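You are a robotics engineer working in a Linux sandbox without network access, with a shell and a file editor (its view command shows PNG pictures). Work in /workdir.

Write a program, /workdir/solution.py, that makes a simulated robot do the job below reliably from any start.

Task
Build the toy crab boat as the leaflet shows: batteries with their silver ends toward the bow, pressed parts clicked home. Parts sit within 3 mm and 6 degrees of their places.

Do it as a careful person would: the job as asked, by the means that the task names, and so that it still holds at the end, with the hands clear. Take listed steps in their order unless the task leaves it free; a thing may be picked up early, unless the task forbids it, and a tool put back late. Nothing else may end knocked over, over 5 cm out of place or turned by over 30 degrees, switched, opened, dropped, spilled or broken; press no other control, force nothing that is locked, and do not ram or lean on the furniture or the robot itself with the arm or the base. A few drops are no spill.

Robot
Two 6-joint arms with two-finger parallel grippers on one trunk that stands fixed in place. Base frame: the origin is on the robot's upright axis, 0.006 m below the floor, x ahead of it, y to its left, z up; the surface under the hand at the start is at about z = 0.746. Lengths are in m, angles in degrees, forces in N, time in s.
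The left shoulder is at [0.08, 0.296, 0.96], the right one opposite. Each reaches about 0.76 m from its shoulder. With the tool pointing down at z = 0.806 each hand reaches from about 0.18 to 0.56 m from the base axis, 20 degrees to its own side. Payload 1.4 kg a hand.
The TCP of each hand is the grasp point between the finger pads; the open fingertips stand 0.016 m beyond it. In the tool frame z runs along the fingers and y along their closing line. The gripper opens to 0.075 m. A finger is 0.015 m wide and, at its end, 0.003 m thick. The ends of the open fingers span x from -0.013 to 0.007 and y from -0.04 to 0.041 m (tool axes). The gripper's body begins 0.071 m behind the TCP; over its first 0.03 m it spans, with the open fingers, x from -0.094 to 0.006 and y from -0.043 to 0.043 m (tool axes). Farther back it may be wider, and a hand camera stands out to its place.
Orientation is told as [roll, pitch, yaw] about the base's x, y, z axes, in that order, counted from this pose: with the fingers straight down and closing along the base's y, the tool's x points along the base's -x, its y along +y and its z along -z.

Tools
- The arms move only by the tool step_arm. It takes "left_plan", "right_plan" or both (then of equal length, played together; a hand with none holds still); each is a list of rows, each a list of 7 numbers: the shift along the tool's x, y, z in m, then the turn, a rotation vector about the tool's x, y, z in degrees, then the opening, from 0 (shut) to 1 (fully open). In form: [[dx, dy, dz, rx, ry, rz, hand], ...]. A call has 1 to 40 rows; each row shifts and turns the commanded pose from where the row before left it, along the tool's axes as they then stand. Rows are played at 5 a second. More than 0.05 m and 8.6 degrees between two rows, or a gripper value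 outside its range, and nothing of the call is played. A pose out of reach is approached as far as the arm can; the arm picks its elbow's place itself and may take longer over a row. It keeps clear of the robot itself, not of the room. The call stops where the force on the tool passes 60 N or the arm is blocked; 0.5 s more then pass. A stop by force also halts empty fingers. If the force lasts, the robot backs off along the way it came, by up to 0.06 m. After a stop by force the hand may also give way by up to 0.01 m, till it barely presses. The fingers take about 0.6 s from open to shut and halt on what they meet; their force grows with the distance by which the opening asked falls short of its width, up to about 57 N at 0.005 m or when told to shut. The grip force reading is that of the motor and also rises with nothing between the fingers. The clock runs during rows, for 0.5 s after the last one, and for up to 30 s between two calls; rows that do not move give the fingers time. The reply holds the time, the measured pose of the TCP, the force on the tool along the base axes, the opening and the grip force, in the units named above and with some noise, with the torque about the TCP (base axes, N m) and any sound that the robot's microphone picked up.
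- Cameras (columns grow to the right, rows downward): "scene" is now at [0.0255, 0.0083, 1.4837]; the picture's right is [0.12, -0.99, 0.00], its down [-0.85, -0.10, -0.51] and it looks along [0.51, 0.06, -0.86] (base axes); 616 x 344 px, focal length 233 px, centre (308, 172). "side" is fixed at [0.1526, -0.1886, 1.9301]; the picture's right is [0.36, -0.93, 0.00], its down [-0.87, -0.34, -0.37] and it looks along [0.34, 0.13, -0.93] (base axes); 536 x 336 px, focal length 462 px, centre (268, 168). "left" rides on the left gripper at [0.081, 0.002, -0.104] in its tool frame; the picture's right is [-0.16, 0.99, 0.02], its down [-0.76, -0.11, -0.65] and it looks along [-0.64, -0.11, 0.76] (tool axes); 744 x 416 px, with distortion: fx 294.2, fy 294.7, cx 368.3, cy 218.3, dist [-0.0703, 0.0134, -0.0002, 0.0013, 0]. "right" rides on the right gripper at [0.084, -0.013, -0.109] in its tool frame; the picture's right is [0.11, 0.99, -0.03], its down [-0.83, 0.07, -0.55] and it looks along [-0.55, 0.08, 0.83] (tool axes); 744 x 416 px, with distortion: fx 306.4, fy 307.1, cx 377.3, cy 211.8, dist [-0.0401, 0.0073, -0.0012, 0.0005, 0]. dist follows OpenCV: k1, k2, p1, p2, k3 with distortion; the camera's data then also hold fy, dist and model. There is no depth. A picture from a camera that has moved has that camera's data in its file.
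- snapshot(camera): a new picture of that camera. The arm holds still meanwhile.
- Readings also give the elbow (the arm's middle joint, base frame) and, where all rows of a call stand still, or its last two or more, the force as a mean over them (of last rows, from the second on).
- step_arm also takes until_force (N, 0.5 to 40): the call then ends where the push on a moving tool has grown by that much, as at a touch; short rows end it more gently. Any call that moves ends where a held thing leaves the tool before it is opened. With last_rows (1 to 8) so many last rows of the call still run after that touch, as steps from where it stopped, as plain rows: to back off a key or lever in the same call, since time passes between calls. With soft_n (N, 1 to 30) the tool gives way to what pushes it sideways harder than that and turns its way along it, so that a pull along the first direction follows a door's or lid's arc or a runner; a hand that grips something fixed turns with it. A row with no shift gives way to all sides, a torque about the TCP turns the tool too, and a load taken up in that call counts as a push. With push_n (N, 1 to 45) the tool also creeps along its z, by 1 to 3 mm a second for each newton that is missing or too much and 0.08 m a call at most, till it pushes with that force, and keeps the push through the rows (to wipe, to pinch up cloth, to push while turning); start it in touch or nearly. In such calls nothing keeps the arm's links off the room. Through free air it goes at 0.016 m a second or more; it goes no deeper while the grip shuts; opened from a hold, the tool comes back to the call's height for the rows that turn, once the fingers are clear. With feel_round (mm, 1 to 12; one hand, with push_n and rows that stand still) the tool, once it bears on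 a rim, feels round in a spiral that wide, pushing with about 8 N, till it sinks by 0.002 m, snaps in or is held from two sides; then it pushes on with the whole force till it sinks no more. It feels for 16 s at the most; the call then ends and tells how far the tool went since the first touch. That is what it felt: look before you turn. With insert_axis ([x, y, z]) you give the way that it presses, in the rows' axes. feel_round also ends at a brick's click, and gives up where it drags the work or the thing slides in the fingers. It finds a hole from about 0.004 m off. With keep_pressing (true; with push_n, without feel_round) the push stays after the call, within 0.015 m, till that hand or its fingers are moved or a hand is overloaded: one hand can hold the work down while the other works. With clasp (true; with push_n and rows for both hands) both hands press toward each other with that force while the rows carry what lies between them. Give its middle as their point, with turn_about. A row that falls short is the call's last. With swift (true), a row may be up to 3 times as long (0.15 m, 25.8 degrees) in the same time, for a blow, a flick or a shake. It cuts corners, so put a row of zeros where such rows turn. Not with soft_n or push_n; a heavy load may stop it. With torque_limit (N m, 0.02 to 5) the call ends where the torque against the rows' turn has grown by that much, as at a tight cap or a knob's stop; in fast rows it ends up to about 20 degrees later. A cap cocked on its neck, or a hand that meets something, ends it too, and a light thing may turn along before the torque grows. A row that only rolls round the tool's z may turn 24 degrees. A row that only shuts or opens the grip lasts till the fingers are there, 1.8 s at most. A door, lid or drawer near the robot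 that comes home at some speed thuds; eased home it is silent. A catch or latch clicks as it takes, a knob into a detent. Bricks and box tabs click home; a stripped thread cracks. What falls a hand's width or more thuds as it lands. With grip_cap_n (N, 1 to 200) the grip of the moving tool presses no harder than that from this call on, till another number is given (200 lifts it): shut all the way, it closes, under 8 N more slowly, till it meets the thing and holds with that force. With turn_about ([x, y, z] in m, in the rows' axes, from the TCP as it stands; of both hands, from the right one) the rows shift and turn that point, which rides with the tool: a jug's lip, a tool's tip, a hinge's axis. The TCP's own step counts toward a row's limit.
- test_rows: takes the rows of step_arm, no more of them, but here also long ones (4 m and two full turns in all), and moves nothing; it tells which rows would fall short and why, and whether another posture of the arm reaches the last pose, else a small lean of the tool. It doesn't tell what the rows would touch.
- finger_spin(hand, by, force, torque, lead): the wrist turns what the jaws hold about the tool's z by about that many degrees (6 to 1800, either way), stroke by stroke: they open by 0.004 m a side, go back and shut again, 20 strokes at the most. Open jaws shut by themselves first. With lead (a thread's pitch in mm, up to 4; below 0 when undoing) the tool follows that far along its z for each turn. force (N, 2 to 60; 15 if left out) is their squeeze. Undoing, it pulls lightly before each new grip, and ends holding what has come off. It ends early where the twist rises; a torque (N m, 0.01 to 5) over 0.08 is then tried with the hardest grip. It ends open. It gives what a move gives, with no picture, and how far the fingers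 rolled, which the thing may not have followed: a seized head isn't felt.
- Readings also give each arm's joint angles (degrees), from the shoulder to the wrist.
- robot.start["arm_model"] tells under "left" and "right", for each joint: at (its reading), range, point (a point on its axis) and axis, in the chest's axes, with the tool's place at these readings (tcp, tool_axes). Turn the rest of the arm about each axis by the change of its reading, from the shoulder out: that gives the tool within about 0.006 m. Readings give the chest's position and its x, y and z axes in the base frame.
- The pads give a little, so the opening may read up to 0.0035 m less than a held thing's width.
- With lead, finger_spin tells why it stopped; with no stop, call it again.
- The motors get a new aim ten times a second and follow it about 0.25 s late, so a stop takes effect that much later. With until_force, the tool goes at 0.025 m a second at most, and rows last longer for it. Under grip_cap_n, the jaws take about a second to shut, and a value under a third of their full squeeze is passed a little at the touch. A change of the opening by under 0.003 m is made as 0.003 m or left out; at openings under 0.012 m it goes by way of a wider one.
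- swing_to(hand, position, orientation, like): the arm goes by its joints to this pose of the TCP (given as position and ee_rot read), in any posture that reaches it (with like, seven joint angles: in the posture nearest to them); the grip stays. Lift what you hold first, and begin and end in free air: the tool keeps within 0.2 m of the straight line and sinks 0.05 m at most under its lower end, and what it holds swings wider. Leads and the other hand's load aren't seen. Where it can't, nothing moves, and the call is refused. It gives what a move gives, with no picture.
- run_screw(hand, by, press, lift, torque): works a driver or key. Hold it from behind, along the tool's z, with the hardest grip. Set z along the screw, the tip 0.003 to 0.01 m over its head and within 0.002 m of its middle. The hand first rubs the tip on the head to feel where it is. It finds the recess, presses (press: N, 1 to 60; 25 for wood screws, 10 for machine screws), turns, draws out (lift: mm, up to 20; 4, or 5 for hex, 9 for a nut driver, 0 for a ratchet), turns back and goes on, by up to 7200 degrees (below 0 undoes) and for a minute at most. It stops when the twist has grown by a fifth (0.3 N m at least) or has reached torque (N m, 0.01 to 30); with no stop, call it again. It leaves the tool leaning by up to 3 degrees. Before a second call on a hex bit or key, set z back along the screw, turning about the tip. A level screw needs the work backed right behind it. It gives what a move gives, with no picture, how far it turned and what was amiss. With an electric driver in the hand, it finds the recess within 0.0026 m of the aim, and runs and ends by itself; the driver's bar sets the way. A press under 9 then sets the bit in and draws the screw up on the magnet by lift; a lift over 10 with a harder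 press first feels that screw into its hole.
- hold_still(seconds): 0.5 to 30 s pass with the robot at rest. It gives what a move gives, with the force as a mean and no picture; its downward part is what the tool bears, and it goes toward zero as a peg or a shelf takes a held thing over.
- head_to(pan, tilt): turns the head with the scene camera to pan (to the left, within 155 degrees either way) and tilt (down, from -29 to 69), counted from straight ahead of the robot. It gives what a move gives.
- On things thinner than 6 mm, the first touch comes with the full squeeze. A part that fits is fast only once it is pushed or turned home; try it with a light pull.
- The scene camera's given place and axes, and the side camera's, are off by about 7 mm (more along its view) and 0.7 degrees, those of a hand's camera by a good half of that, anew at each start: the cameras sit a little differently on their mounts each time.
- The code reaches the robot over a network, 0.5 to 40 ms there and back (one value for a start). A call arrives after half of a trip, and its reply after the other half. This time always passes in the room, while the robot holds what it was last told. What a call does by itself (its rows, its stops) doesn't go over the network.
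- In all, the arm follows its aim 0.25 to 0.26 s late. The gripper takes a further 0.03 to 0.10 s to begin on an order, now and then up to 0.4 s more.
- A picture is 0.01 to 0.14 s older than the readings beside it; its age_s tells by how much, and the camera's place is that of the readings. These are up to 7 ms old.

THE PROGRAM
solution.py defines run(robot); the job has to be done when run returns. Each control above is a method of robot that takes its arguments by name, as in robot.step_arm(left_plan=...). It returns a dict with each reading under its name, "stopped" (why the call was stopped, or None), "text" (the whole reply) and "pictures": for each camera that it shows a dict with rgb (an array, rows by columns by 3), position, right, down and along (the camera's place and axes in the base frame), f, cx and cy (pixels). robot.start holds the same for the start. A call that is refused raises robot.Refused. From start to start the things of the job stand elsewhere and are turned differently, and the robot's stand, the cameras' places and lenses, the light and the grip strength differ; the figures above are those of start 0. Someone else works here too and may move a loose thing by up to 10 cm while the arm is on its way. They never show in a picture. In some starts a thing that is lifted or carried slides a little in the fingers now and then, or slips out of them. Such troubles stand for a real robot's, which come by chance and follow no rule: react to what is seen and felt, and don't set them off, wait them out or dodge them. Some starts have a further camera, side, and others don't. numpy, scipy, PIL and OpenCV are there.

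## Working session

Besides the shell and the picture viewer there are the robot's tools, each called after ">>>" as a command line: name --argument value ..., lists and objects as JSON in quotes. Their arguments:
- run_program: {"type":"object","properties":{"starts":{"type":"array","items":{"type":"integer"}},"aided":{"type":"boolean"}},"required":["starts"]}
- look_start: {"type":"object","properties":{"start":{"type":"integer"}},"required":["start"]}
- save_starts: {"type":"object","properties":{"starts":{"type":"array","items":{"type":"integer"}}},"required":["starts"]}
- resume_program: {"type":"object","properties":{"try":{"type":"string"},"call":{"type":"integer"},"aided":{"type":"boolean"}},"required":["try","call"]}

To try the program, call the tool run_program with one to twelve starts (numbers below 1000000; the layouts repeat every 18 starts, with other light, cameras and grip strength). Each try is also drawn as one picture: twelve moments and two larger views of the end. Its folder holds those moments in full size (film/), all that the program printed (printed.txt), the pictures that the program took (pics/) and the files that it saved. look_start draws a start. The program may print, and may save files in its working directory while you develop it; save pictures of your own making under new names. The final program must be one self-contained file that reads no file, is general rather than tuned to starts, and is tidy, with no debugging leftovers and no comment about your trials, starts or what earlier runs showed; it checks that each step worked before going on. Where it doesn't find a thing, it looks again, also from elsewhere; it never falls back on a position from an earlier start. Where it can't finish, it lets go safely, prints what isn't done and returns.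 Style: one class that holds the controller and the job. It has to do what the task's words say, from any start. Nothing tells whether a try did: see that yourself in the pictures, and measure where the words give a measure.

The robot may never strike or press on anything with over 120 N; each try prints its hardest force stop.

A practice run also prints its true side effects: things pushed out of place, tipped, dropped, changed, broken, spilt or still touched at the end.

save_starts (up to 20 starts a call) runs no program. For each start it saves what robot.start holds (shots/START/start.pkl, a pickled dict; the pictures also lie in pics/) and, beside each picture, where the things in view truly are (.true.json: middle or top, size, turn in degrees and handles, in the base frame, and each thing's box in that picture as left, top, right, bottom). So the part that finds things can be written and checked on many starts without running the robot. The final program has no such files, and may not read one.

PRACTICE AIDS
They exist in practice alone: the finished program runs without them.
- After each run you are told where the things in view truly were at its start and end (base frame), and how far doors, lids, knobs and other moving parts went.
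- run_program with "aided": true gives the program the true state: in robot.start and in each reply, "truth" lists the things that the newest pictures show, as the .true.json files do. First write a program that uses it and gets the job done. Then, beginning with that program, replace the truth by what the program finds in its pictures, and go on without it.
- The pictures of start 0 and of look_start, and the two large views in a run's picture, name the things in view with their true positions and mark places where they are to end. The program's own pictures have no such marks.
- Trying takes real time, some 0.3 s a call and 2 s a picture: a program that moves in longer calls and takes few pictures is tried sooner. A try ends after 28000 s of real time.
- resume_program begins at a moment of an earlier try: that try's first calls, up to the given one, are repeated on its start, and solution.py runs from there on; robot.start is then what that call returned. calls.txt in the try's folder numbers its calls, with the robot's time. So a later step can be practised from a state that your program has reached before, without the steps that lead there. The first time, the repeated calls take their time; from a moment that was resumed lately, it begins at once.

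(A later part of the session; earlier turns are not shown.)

```bash
cd /workdir && wc -l src/*.py && cat src/45_find.py && cat src/63_survey.py
```

```text
   104 src/00_head.py
   111 src/10_arm.py
   174 src/20_camera.py
   132 src/30_mesh.py
   212 src/35_shapes.py
    29 src/37_robot.py
   180 src/40_edges.py
   309 src/45_find.py
   512 src/50_plan.py
   169 src/60_control.py
   147 src/62_look.py
    96 src/63_survey.py
   341 src/64_handle.py
   206 src/66_job.py
  2722 total
# ---------------------------------------------------------------- finding things

# From here on places count from the table: z is 0 on its top, while x and y are about those of the robot.
TABLE = Record(kind="table", mesh=mesh_of([block("table", 500, -50, 900, 1700, -20, -4)]), pose=np.eye(4))
BIG = ("hull on slipway", "hull", "slipway", "deck", "rack")
SHADES = np.stack(np.meshgrid(*[np.arange(2, 256, 4, dtype=np.float32)] * 3, indexing="ij"), -1).reshape(-1, 3)


def grid(low, high, step, z=0.0):
    x, y = np.meshgrid(np.arange(low[0], high[0], step), np.arange(low[1], high[1], step), indexing="ij")
    return np.stack([x, y, 0.0 * x + z], -1)


def plane_pose(points, share):
    """The nearly level plane that has the given share of the points below it."""
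    rows = np.c_[points[:, :2] - (500, 0), np.ones(len(points))]
    plane = np.array([0, 0, np.quantile(points[:, 2], share)])
    for blur in np.geomspace(15, 4, 60):
        off = points[:, 2] - rows @ plane
        weight = np.where(off > 0, share, 1 - share) / np.maximum(abs(off), 0.2) / (1 + (off / blur / 2) ** 4)
        plane = np.linalg.solve(rows.T @ (rows * weight[:, None]) + np.diag([300, 300, 0]), rows.T @ (weight * points[:, 2]))
    return shift(500, 0, plane[2]) @ nudge([0, 0, 0, plane[1], -plane[0], 0]) @ shift(-500)


def find_leaflet(marks, rng):
    """The leaning board behind the work, as a solid wedge, from the marks of its print."""
    marks = marks[(abs(marks[:, 0] - 800) < 260) & (abs(marks[:, 1]) < 750) & (abs(marks[:, 2] - 170) < 160)]
    if len(marks) < 20:
        return None
    a, b, c = marks[rng.integers(len(marks), size=(3, 600))]
    normals = unit(np.cross(b - a, c - a))
    on = (abs(normals @ marks.T - dot(normals, a)[:, None]) < 3) & (abs(abs(normals[:, 2:]) - 0.5) < 0.25)
    sheet = marks[on[on.sum(1).argmax()]]
    if len(sheet) < 20:
        return None
    normal = np.linalg.svd(sheet - sheet.mean(0), full_matrices=False)[2][2]
    normal *= np.sign(normal[2])
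    back = -unit(normal * (1, 1, 0))
    place = pose(at=back * (normal @ sheet.mean(0)) / (normal @ back)) @ turn(Z, heading(back))
    along = np.sort(carry(inverse(place), sheet)[:, 1])
    along = max(np.split(along, np.flatnonzero(np.diff(along) > 70) + 1), key=len)
    lean = 310 * normal[2] / length(normal[:2])
    wedge = slab("any", [(0, 0), (lean + 30, 0), (lean + 30, 310), (lean, 310)], -along[-1] - 25, 25 - along[0], ALONG_Y)
    return Record(kind="leaflet", mesh=mesh_of([wedge]), pose=place, fitted=False)


def silhouette(view, bodies):
    """The pixels that bodies cover."""
    mask = np.zeros(view.rgb.shape[:2], np.uint8)
    for body in bodies:
        into = inverse(view.pose) @ body.pose
        corners = carry(into, body.mesh.corners)
        faces = body.mesh.faces
        faces = faces[(dot(body.mesh.normals @ into[:3, :3].T, corners[faces[:, 0]]) < 0) & (corners[faces, 2] > 2).all(1)]
        for triangle in np.round(to_pixels(view, corners)).astype(np.int32)[faces]:
            cv2.fillConvexPoly(mask, triangle, 1)
    return cv2.dilate(mask, np.ones((5, 5), np.uint8)) > 0


def in_sight(view, points, bodies, border=4):
    """Which points a picture shows, with none of the bodies and nothing of the robot in front of them."""
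    local = carry(inverse(view.pose), points)
    seen = (local[:, 2] > 30) & in_picture(view, to_pixels(view, local), border)
    eye = view.pose[:3, 3]
    seen[seen] = cast(eye, unit(points[seen] - eye), bodies + view.robot)[0] > length(local[seen]) - 1
    return seen


def table_white(views):
    """The table's colour in one camera's pictures."""
    points = grid((330, -550), (700, 450), 15).reshape(-1, 3)
    colours = np.vstack([sample(view.rgb, to_pixels(view, carry(inverse(view.pose), points)))[in_sight(view, points, [])]
                         for view in views]).astype(float)
    return np.median(colours[colours.min(1) > 0.72 * colours.max(1)], 0)


def paint_odds(white):
    """For each paint and colour, the log odds in front of the table, of the big things and of the room."""
    tints = tint(SHADES, white)
    odds = np.array([np.exp(-0.5 * paint_distance(tints, number)) / np.prod(paint[3:], dtype=np.float32) + 25
                     for number, paint in enumerate(PAINTS.values())])
    kit = sum(share * odds[PAINT[name]] for name, share in
              (("wood", .6), ("slipway", .1), ("table", .1), ("brown", .1), ("blue", .05), ("black", .05)))
    table = 12 + odds[PAINT["table"]] * (0.2 + np.exp(-0.5 * (tints[:, 0] / 0.12) ** 2))
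    return np.hstack([np.log(odds / table), np.log(odds / kit),
                      np.log(odds / 100).clip(max=0.3), 0 * odds[:, :1]]).clip(-3, 3)


def index_colours(view, top, scene):
    """Notes for each pixel its column in paint_odds and the doubled direction of the edges near it.

    The robot, and the small things that are known, count for nothing."""
    big = [body for body in scene if body.kind in BIG]
    small = [body for body in scene if body.kind in DESIGNS and body.kind not in BIG]
    rows, columns = view.rgb.shape[:2]
    ways = to_rays(view, grid((1.5, 1.5), (columns, rows), 4)[..., :2].swapaxes(0, 1)) @ view.pose[:3, :3].T
    ground = view.pose[:3, 3] + ways * view.pose[2, 3] / np.maximum(-ways[:, 2:], 1e-3)
    room = cv2.resize(inside(top, ground).reshape(rows // 4, -1), (columns, rows)) < 0
    room |= silhouette(view, [body for body in scene if body.kind == "leaflet"])
    code = (view.rgb >> 2).astype(np.int32) @ np.int32([4096, 64, 1])
    code += len(SHADES) * np.where(silhouette(view, big), 1, 2 * room)
    code[silhouette(view, view.robot + small)] = code[[0, -1]] = code[:, [0, -1]] = 3 * len(SHADES)
    slope = cv2.Sobel(view.rgb, cv2.CV_32F, 1, 0) + 1j * cv2.Sobel(view.rgb, cv2.CV_32F, 0, 1)
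    grain = -(slope ** 2).sum(2) / ((abs(slope) ** 2).sum(2) + 9000) * (code < 2 * len(SHADES))
    grain = cv2.GaussianBlur(np.float32(np.dstack([grain.real, grain.imag])), None, 2)
    view.code, view.grain = code, np.int8(127 * grain)


def pixel_cells(view, local):
    rows, columns = view.code.shape
    pixels = (to_pixels(view, local) + 0.5).astype(np.int32)
    return pixels[..., 1].clip(0, rows - 1), pixels[..., 0].clip(0, columns - 1)


def paint_votes(view, local, paints):
    return view.odds[paints, view.code[pixel_cells(view, local)]]


def edge_votes(view, local, along):
    """How well the picture's edges run along the given directions, at points in the camera's axes."""
    x, y = np.moveaxis(unit(along[..., :2] * local[..., 2:] - local[..., :2] * along[..., 2:]), -1, 0)
    grain = view.grain[pixel_cells(view, local)]
    return (grain[..., 0] * (x * x - y * y) + grain[..., 1] * (2 * x * y)) / 127


def bare_share(views, points, bodies, darkest):
    """For each point, the share of its pictures in which it has the table's colour; nan where none shows it."""
    bare, total = np.zeros(len(points)), np.zeros(len(points))
    for view in views:
        seen = in_sight(view, points, bodies)
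        local = carry(inverse(view.pose), points[seen])
        tints = tint(sample(view.rgb, to_pixels(view, local)), view.white)
        bare[seen] += ((tints[:, 0] > darkest) & (length(tints[:, 1:]) < 0.035)) / length(local) ** 2
        total[seen] += 1 / length(local) ** 2
    return bare / np.where(total > 0, total, np.nan)


def find_table_top(views):
    """The corners of the table's top."""
    points = grid((100, -1000), (1000, 900), 10)
    bare = bare_share(views, points.reshape(-1, 3), [], -0.4).reshape(points.shape[:2]) > 0.7
    patches = ndimage.label(ndimage.binary_opening(bare, iterations=2))[0]
    sizes = np.bincount(patches.ravel()) * (np.arange(patches.max() + 1) > 0)
    inner = np.bincount(patches[(abs(points[..., 0] - 550) < 200) & (abs(points[..., 1] + 50) < 450)], minlength=len(sizes))
    return cv2.boxPoints(cv2.minAreaRect(np.float32(points[((sizes > 0) & (inner > 100))[patches], :2]))).astype(float)


def inside(corners, points):
    """How far points lie inside a convex outline."""
    sides = unit(np.roll(corners, -1, 0) - corners)[:, ::-1] * (-1, 1)
    sides *= np.sign(dot(sides, corners.mean(0) - corners))[:, None]
    return (points[..., :2] @ sides.T - dot(sides, corners)).min(-1)


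def ground_under(points, bodies):
    """The height of the highest surface over each point, and the index of its body."""
    heights, owners = np.zeros(len(points)), np.full(len(points), -1)
    for number, body in enumerate(bodies):
        eye = carry(body.pose, body.mesh.middle) + 4000 * Z
        ways = unit(points * (1, 1, 0) + 20 * Z - eye)
        tops = eye[2] + ways[:, 2] * cast(eye, ways, [body])[0]
        owners[tops > heights] = number
        heights = np.maximum(heights, tops)
    return heights, owners


def view_ranks(views, points, bodies, count):
    """For each view and point, whether it is among the nearest so many views that show the point."""
    far = np.array([np.where(in_sight(view, points, bodies, 8), length(points - view.pose[:3, 3]), np.inf)
                    for view in views])
    return (far.argsort(0).argsort(0) < count) & np.isfinite(far)


def nearest_views(views, point, bodies, count):
    return [view for view, good in zip(views, view_ranks(views, point[None], bodies, count)[:, 0]) if good]


def rough_score(views, chosen, mesh, poses, count):
    """How much of the pictures a shape explains by its colours and creases, for groups of poses and their views."""
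    points, faces = surface_points(mesh, count)
    a, b = mesh.corners[mesh.edges[mesh.marked].T]
    run = np.cumsum(length(b - a))
    spacing = 2 * run[-1] / count
    steps = np.arange(spacing / 2, run[-1] * (15 < mesh.radius < 90), spacing)
    edge = np.searchsorted(run, steps)
    along = unit(b - a)[edge]
    points = np.float32(np.vstack([points, b[edge] - (run[edge] - steps)[:, None] * along]))
    beside = mesh.normals[mesh.beside[mesh.marked][edge].T]
    score = np.zeros(poses.shape[:2])
    for view, groups in zip(views, chosen):
        for group in np.array_split(np.flatnonzero(groups), groups.sum() * poses.shape[1] * count // 60000 + 1):
            into = np.float32(inverse(view.pose) @ poses[group])
            local, eye = carry(into, points), -(unit(into[..., None, :3, 3]) @ into[..., :3, :3])[..., 0, :]
            colours = paint_votes(view, local[..., :count, :], mesh.paints[faces])
            edges = edge_votes(view, local[..., count:, :], along @ into[..., :3, :3].swapaxes(-1, -2))
            score[group] += dot(np.maximum(eye @ mesh.normals[faces].T, 0), colours) * mesh.areas.sum() / count
            score[group] += dot(np.maximum(eye @ beside[0].T, eye @ beside[1].T) > 0, edges) * spacing * min(mesh.radius - 8, 25)
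    return score / np.maximum(chosen.sum(0), 1)[:, None]


def painted_spots(views, chosen, mesh, spots, most):
    """The indices of the spots round which the pictures show most of a shape's colours."""
    votes = np.zeros(len(spots))
    for view, good in zip(views, chosen):
        local = carry(inverse(view.pose), spots[good] + 6 * Z)
        votes[good] += paint_votes(view, local[:, None], np.unique(mesh.paints)).max(1)
        votes[good] += length(view.grain[pixel_cells(view, local)] / 30)
    votes = np.r_[np.maximum(votes / np.maximum(chosen.sum(0), 1), 0) ** 2, 0]
    return np.argsort(-votes[cKDTree(spots).query(spots, 21, distance_upper_bound=10)[1]].sum(1))[:most]


def likely_poses(views, thing, spots, bodies, rests, rng, count, lean):
    """The poses over the spots in which the thing's colours best match the pictures, and their scores."""
    mesh, big, long = thing.mesh, thing.kind in BIG, thing.mesh.radius > 55
    chosen = view_ranks(views, spots + 10 * Z, bodies, 8 if long else 4)
    if not big:
        kept = painted_spots(views, chosen, mesh, spots, 100 * count)
        spots, chosen = spots[kept], chosen[:, kept]
    yaws, same = turn(Z, np.arange(0, 360, 10 if long else 18)), lookalikes(thing, 30)
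    poses = pose(at=spots)[:, None] @ pairs(yaws, rests)
    score = rough_score(views, chosen, mesh, poses, 120 if long else 50)
    starts = []
    for _ in range(2 * count):
        spot, way = np.unravel_index(score.argmax(), score.shape)
        starts.append((spot, way))
        rivals = sum(length(spots[other] - spots[spot]) < min(1.5 * mesh.radius, 70) for other, lying in starts
                     if lying % len(rests) == way % len(rests))
        alike = apart(poses[0, :, None], poses[0, way] @ same)[1].min(1) < 40
        alike[way % len(rests)::len(rests)] |= rivals > 4
        score[np.ix_(length(spots - spots[spot]) < min(1.5 * mesh.radius, 60), alike)] = -np.inf
    poses, chosen = poses[tuple(np.transpose(starts))], chosen[:, [spot for spot, _ in starts]]
    for size in (1, 1, 0.6, 0.4, 0.25):
        steps = rng.normal(size=(40, 6)) * size * [3 + 4 * big, 3 + 4 * big, lean / 4, *np.radians([lean, lean, 10 - 6 * long])]
        steps[0] = 0
        middles = pose(at=carry(poses, mesh.middle))
        tries = middles[:, None] @ nudge(steps) @ (inverse(middles) @ poses)[:, None]
        score = rough_score(views, chosen, mesh, tries, 500 if long else 250)
        poses, score = tries[np.arange(len(tries)), score.argmax(1)], score.max(1)
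    order = []
    for number in np.argsort(-score):
        far, turned = apart(poses[order, None] @ same @ shift(*mesh.middle), poses[number] @ shift(*mesh.middle))
        if len(order) < count and not ((far < 2 + 6 * big) & (turned < 18)).any():
            order.append(number)
    return poses[order], score[order]


def copies(views):
    return [Record(**vars(view)) for view in views]


def levelled(thing, place):
    """The pose nearest to a given one in which a thing lies as it would on a level top."""
    ups = (thing.rests[:, 2, :3] @ lookalikes(thing, 2)[:, :3, :3]).reshape(-1, 3) @ place[:3, :3].T
    middle = pose(at=carry(place, thing.mesh.middle))
    place = middle @ pose(Rotation.align_vectors([Z], [ups[ups[:, 2].argmax()]])[0].as_matrix()) @ inverse(middle) @ place
    lowest = carry(place, thing.mesh.corners)[:, 2].min()
    return shift(z=-lowest * (lowest < 3)) @ place


def fitted(views, thing, place, scene, lean=0, stretch=1e-6):
    """A rough pose of a thing, fitted to the edges in the nearest pictures; it leans only if that fits clearly better."""
    big, trial = thing.kind in BIG, Record(mesh=thing.mesh, pose=place)
    near = copies(nearest_views(views, carry(place, thing.mesh.middle) + 3 * Z, scene, 10 if big else 6))
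    raised = carry(place, thing.mesh.corners)[:, 2].min() > 2 and not big
    spread = upright_spread(place, 10 if big else 4, 3 if raised or lean or big else 1.2, max(lean, 1), 15)
    fit = fit_edges(near, scene + [trial, TABLE], [trial], [([trial], spread)] + camera_movers(near),
                    (20, 12, 6, 3) if big else (6, 3), stretch, lights=LIGHTS[:4 if raised else 1])
    score = fit.scores[0] * all(apart(body.pose, trial.pose)[0] > 10 for body in scene if body.kind == thing.kind)
    flat = lean and fitted(views, thing, levelled(thing, trial.pose), scene)
    return flat if flat and flat.score > score - 0.06 else Record(pose=trial.pose, score=score, grown=fit.grown)


def best_mimic(views, thing, found, scene, lean):
    """Of the poses in which a thing has much the same outline, the one that fits best."""
    return max([found] + [fitted(views, thing, place, scene, lean) for place in found.pose @ thing.mimics],
               key=lambda one: one.score)


def find_thing(views, thing, spots, scene, rests, rng, count=8, lean=0, stretch=1e-6):
    """The best of a thing's likely poses, or None if none fits the pictures' edges."""
    big, best, merit = thing.kind in BIG, None, 0
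    for place, rough in zip(*likely_poses(views, thing, spots, scene, rests, rng, count, lean)) if len(spots) else ():
        if rough <= 0 or merit > (0.5 if big else 0.72) * rough ** 0.2:
            break
        fit = fitted(views, thing, place, scene, lean, stretch)
        if fit.score * rough ** 0.2 > merit:
            best, merit = fit, fit.score * rough ** 0.2
    for swing in ((180, 0) if big else (0, 90, 180, 90, 15, -15)) if best else ():
        middle = pose(at=carry(best.pose, thing.mesh.middle))
        if big or best.score < 0.62:
            fit = fitted(views, thing, middle @ turn(Z, swing) @ inverse(middle) @ best.pose, scene, lean, stretch)
            best = max(best, fit, key=lambda one: one.score)
    best = best and best_mimic(views, thing, best, scene, lean)
    return best if best and best.score > 0.33 else None


def open_spots(views, top, scene, low, high, step):
    """Places on the table or the rack where the pictures show something that isn't known yet."""
    points = grid(low, high, step)
    flat = points.reshape(-1, 3)
    heights, owners = ground_under(flat, scene)
    on_rack = np.array([body.kind == "rack" for body in scene] + [False])[owners]
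    usable = ((heights < 10) & ~np.array([body.kind == "deck" for body in scene] + [False])[owners] | on_rack)
    usable &= inside(top, flat) > 0
    flat[:, 2] = np.where(on_rack, np.minimum(heights, 7), heights)
    covered = np.zeros(len(flat), bool)
    covered[usable] = bare_share(views, flat[usable] + 4 * Z, scene, -0.23) < 0.4
    covered = ndimage.binary_dilation(covered.reshape(points.shape[:2])).ravel()
    return flat[covered & usable]
    # ------------------------------------------------------------ the survey

    def survey(self):
        """Pictures of the table from many postures of both arms."""
        views, self.things, self.trunk.pose = [], [], np.eye(4)
        for arm in self.arms.values():
            self.swing(arm, mirrored(arm.hand, PARKED))
            self.set_fingers(arm, 0)
        for arm in self.arms.values():
            for posture in mirrored(arm.hand, SURVEY):
                self.play(arm, [posture] * 4)
                views.append(self.snapshot(arm))
            self.play(arm, [mirrored(arm.hand, PARKED)])
        return views

    def calibrate(self, views):
        """Finds the faults of both arms and the true poses of the pictures; gives the places of the marks in them."""
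        own = [[view for view in views if view.hand == hand] for hand in self.arms]
        joints, aims = (np.array([[vars(view.arms[view.hand])[key] for view in some] for some in own]) for key in ("joints", "aim"))
        mounts = [nudge(six_of(inverse(tool_pose(arm_root(hand), read)) @ [view.pose for view in some]).mean(0))
                  for hand, read, some in zip(self.arms, joints, own)]

        def predict(faults):
            return np.vstack([tool_pose(arm_root(hand) @ nudge(fault[4]), true_joints(read, lean_of(read, aim), fault))
                              @ mount @ nudge(fault[3])
                              for hand, fault, read, aim, mount in zip(self.arms, faults.reshape(2, -1, 6), joints, aims, mounts)])

        marks = [find_marks(view, mask) for some in own for mask in [finger_mask(some)] for view in some]
        faults, cameras, marks = bundle_adjust(track_marks(views, marks), predict)
        for arm, fault, mount in zip(self.arms.values(), faults, mounts):
            for state in [arm] + [view.arms[arm.hand] for view in views]:
                state.faults, state.root, state.mount = fault, arm_root(arm.hand) @ nudge(fault[4]), mount @ nudge(fault[3])
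        for view, camera in zip(views, cameras):
            view.pose, view.slack = camera, np.diag(np.repeat([0.2, 0.0006], 3) ** 2)
            view.robot = [body for state in view.arms.values() for body in self.bodies_of(state, state.hand == view.hand)]
        return marks

    def level_by(self, plane, views):
        """Counts all places from a plane."""
        back = inverse(plane)
        for one in views + [body for view in views for body in view.robot] + self.scene() + [self.trunk]:
            one.pose = back @ one.pose
        for arm in self.arms.values():
            arm.root = back @ arm.root

    def find_table(self, views, marks):
        """Finds the table's height, colour and outline, and the leaflet that stands on it."""
        plane = plane_pose(marks[(abs(marks - (520, -50, 750)) < (230, 520, 45)).all(1)], 0.04)
        self.level_by(plane, views)
        for arm in self.arms.values():
            own = [view for view in views if view.hand == arm.hand]
            arm.white = table_white(own)
            arm.odds = paint_odds(arm.white)
            for view in own:
                view.white, view.odds = arm.white, arm.odds
        self.top = find_table_top(views)
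        self.things = list(filter(None, [find_leaflet(carry(inverse(plane), marks), self.rng)]))

    def find_big_things(self, views):
        """Finds the hull on its slipway, the deck and the rack, and by them the kit's size; tells whether it did."""
        self.scale = 1.0
        for kinds, stretch in ((["hull on slipway", "hull", "slipway"], 0.06), (["deck"] * 2, 0.02), (["rack"] * 2, 1e-6)):
            thing, scene = new_thing(kinds[0], self.scale), self.scene()
            for view in views:
                index_colours(view, self.top, scene)
            spots = open_spots(views, self.top, scene, self.top.min(0), (800, self.top[:, 1].max()), 12)
            found = find_thing(views, thing, spots, scene, thing.rests[:1], self.rng, stretch=stretch)
            if not found:
                return thing.kind == "rack"
            self.scale *= found.grown
            self.things += [new_thing(kind, self.scale, found.pose) for kind in kinds[1:]]
        feet = [carry(thing.pose, oblong(160, 60, 0)) for thing in self.things if thing.kind in BIG]
        self.level_by(plane_pose(np.vstack(feet), 0.5), views)
        return True

    def find_parts(self, views):
        """Finds the small parts, first as they mostly lie and then in any way; those that don't show have no pose."""
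        scene = self.scene()
        parts = [new_thing(kind, self.scale) for kind in DESIGNS for step in STEPS if step.kind == kind != "deck"]
        self.things += parts
        for view in views:
            index_colours(view, self.top, scene)
        spots = open_spots(views, self.top, scene, self.top.min(0), (850, self.top[:, 1].max()), 4)
        for thorough, part in itertools.product((False, True), parts):
            rests = part.rests if thorough else part.rests[:DESIGNS[part.kind].usual]
            found = part.pose is None and find_thing(views, part, spots, self.scene(), rests, self.rng, 8 + 16 * thorough)
            if found and (thorough or found.score > 0.45):
                part.pose, part.sure = found.pose, found.score > 0.45
                for view in views:
                    covered = silhouette(view, [part])
                    view.code[covered], view.grain[covered] = 3 * len(SHADES), 0
                filled = np.vstack([surface_points(part.mesh, 600)[0] * (share, share, 1) for share in (1, 0.6, 0.2)])
                spots = spots[cKDTree(carry(part.pose, filled) * (1, 1, 0.3)).query(spots)[0] > 6]
        feet = [corners[corners[:, 2].argmin()] for part in parts if part.sure for corners in [carry(part.pose, part.mesh.corners)]]
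        feet += [carry(thing.pose, oblong(160, 60, 0))[::2] for thing in self.things if thing.kind in BIG]
        self.level_by(plane_pose(np.vstack(feet), 0.45), views)
```

```bash
cd /workdir && cat dev/ck.py && cat build.py && ls runs | tail -40 && ls shots
```

```text
import os;os.environ.setdefault('OPENBLAS_NUM_THREADS','1')
import sys;sys.path.insert(0,'/workdir/dev')
from lib import *
import pickle,glob,time
np.set_printoptions(precision=1,suppress=True,linewidth=220)
def ck(run,n):
    b=BoatBuilder.__new__(BoatBuilder);vars(b).update(pickle.load(open(glob.glob('/workdir/runs/*'+run)[-1]+f'/ck{n}.pkl','rb')));return b
def fake(n):
    b=pickle.load(open(glob.glob(f'/workdir/runs/*_start{n}/b.pkl')[0],'rb'))
    b.things=[t if t.kind=='leaflet' else Record(**{**vars(new_thing(t.kind,b.scale,t.pose)),'sure':t.sure}) for t in b.things]
    for h,a in b.arms.items(): a.joints=a.aim=mirrored(h,PARKED);a.asked=a.opening=0
    return b
COL={'wood':(140,190,220),'brown':(50,80,120),'slipway':(40,70,110),'blue':(110,50,20),'oxide':(40,40,140),'black':(20,20,20),'white':(240,240,240),'lead':(90,90,90),'red':(30,30,220),'cell':(40,100,20),'green':(60,130,40),'net':(40,90,190),'orange':(30,110,250),'yellow':(30,190,230),'red lamp':(0,0,255),'green lamp':(0,220,0),'brass':(40,160,190),'any':(200,200,255)}
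def topmap(b,k=.55,label=''):
    im=np.full((int(900*k),int(1500*k),3),170,np.uint8);px=lambda p:np.round(np.stack([(700-p[...,1])*k,(1000-p[...,0])*k],-1)).astype(np.int32)
    cv2.fillConvexPoly(im,px(b.top),(215,215,215));F=[];names=list(PAINTS)
    for t in b.scene():
        c=carry(t.pose,t.mesh.corners)[t.mesh.faces];F+=[(f[:,2].mean(),f,names[p]) for f,p in zip(c,t.mesh.paints)]
    for _,f,p in sorted(F,key=lambda x:x[0]): cv2.fillConvexPoly(im,px(f),COL.get(p,(150,150,150)))
    for a in b.arms.values():
        for r in(690,750): cv2.circle(im,tuple(map(int,px(a.root[:3,3]))),int(r*k),(255,0,0),1)
    cv2.putText(im,str(label),(5,25),0,.9,(0,0,255),2);return im
def fake_views(n,b):
    _,V,_=pickle.load(open(glob.glob(f'/workdir/runs/*_start{n}/cal2.pkl')[0],'rb'))
    for a in b.arms.values(): a.odds=paint_odds(a.white)
    for v in V:
        v.white,v.odds=b.arms[v.hand].white,b.arms[v.hand].odds
        for x in [v]+v.robot: x.pose=b.trunk.pose@x.pose
    return V
def rundir(run): return glob.glob('/workdir/runs/*'+run)[-1]
def pictures(run):
    "call number -> picture file"
    d=rundir(run);F=sorted((f for f in glob.glob(d+'/pics/*.png') if '/000_' not in f),key=lambda f:int(os.path.basename(f).split('_')[0]))
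    return dict(zip([int(l.split()[0]) for l in open(d+'/calls.txt') if 'snapshot' in l],F))
def picture(f):
    import json;return {**json.load(open(f[:-3]+'json')),'rgb':cv2.imread(f)[...,::-1]}
def plays(run): return {int(w[0]):(w[1],w[2],np.array(w[3:],float)) for w in map(str.split,open(rundir(run)+'/plays.txt'))}
def survey_of(run):
    d=rundir(run);f=d+'/cal2.pkl'
    if not os.path.exists(f):
        st=pickle.load(open('/workdir/shots/%s/start.pkl'%run.split('start')[1],'rb'));b=BoatBuilder(Record(start=st));V=[];PI=list(pictures(run).values());M={}
        for h,a in b.arms.items(): M[h]=inverse(tool_pose(arm_root(h),a.joints))@a.lens.pose;a.joints=a.aim=mirrored(h,PARKED);a.opening=a.asked=0
        for h,a in b.arms.items():
            for a.aim in mirrored(h,SURVEY):
                p=picture(PI[len(V)]);a.joints=solve_arm(arm_root(h),camera_pose(p)@inverse(M[h]));b.robot.snapshot=lambda camera:{'text':'','pictures':{camera:p}};V.append(b.snapshot(a))
            a.joints=a.aim=mirrored(h,PARKED)
        M=b.calibrate(V);b.robot=b.reply=None;pickle.dump((b,V,M),open(f,'wb'))
    return pickle.load(open(f,'rb'))
def cropv(v,at,size,n,bodies=(),scene=()):
    a=np.array(at)-v.pose[:3,3];d=length(a);a=a/d;r=unit(np.cross(a,Z));W=pose(np.stack([r,np.cross(a,r),a],1),v.pose[:3,3]);f=n*d/size
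    y,x=np.mgrid[:n,:n];uv=to_pixels(v,carry(inverse(v.pose)@W,np.stack([(x-n/2)/f,(y-n/2)/f,1+0*x],-1))).astype(np.float32)
    im=(255*(cv2.remap(v.rgb,uv,None,cv2.INTER_CUBIC)/255)**.8).astype(np.uint8)
    for body in bodies:
        p=carry(inverse(W)@body.pose,visible_edges(v,body,list(scene) or list(bodies),300,None).points)
        for q in p[:,:2]/p[:,2:]*f+n/2: abs(q).max()<3000 and cv2.circle(im,(int(q[0]*16),int(q[1]*16)),8,(0,255,255),-1,cv2.LINE_AA,4)
    return im[...,::-1].copy()
def cropl(v,at,size,n,lines):
    im=cropv(v,at,size,n);a=np.array(at)-v.pose[:3,3];d=length(a);a=a/d;r=unit(np.cross(a,Z));W=pose(np.stack([r,np.cross(a,r),a],1),v.pose[:3,3]);f=n*d/size
    for l in lines:
        if l.view is v:
            p=carry(inverse(W)@l.body.pose,l.edges.points)
            for q,w in zip(p[:,:2]/p[:,2:]*f+n/2,l.fit):
                if abs(q).max()<3000: cv2.circle(im,(int(q[0]*16),int(q[1]*16)),10,(255,0,255) if w<.25 else (255,255,0) if l.body is lines[0].body else (0,255,0),-1,cv2.LINE_AA,4)
    return im
def spy_fit():
    import lib;F=[];f=lib.fit_edges
    def g(*a,**k): r=f(*a,**k);F.append(r);return r
    lib.fit_edges=g;return F
SURVEYED=lambda:[f[14:-6] for f in sorted(glob.glob('/workdir/runs/*/b.pkl'),key=lambda f:int(f[:-6].split('start')[1]))]
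import glob,sys
# python3 build.py [dev_main.py] : dev/lib.py always; solution.py = lib (+ dev main)
src='\n\n'.join(open(f).read().rstrip('\n')+'\n' for f in sorted(glob.glob('/workdir/src/*.py'))).replace('\n\n\n    # ---','\n\n    # ---')
open('/workdir/dev/lib.py','w').write(src)
if len(sys.argv)>1:
    extra='' if sys.argv[1]=='final' else '\n\n'+'\n'.join(open(f).read() for f in sys.argv[1:])
    open('/workdir/solution.py','w').write(src+extra)
024_start14
025_start11
025_start14
025_start17
026_start11
027_start11
028_start14
029_start17
030_start14
031_start14
032_start14
033_start14
033_start16
033_start2
034_start18
034_start20
034_start34
035_start21
035_start22
035_start23
035_start26
035_start27
035_start29
035_start31
035_start35
037_start0
038_start18
039_start34
040_start20
040_start27
040_start29
041_start28
041_start41
041_start53
042_start11
042_start17
042_start5
043_start45
043_start49
043_start71
0
1
10
11
12
13
14
15
16
17
18
19
2
20
21
22
23
26
27
28
29
3
31
34
35
4
41
45
49
5
53
6
7
71
8
9
```

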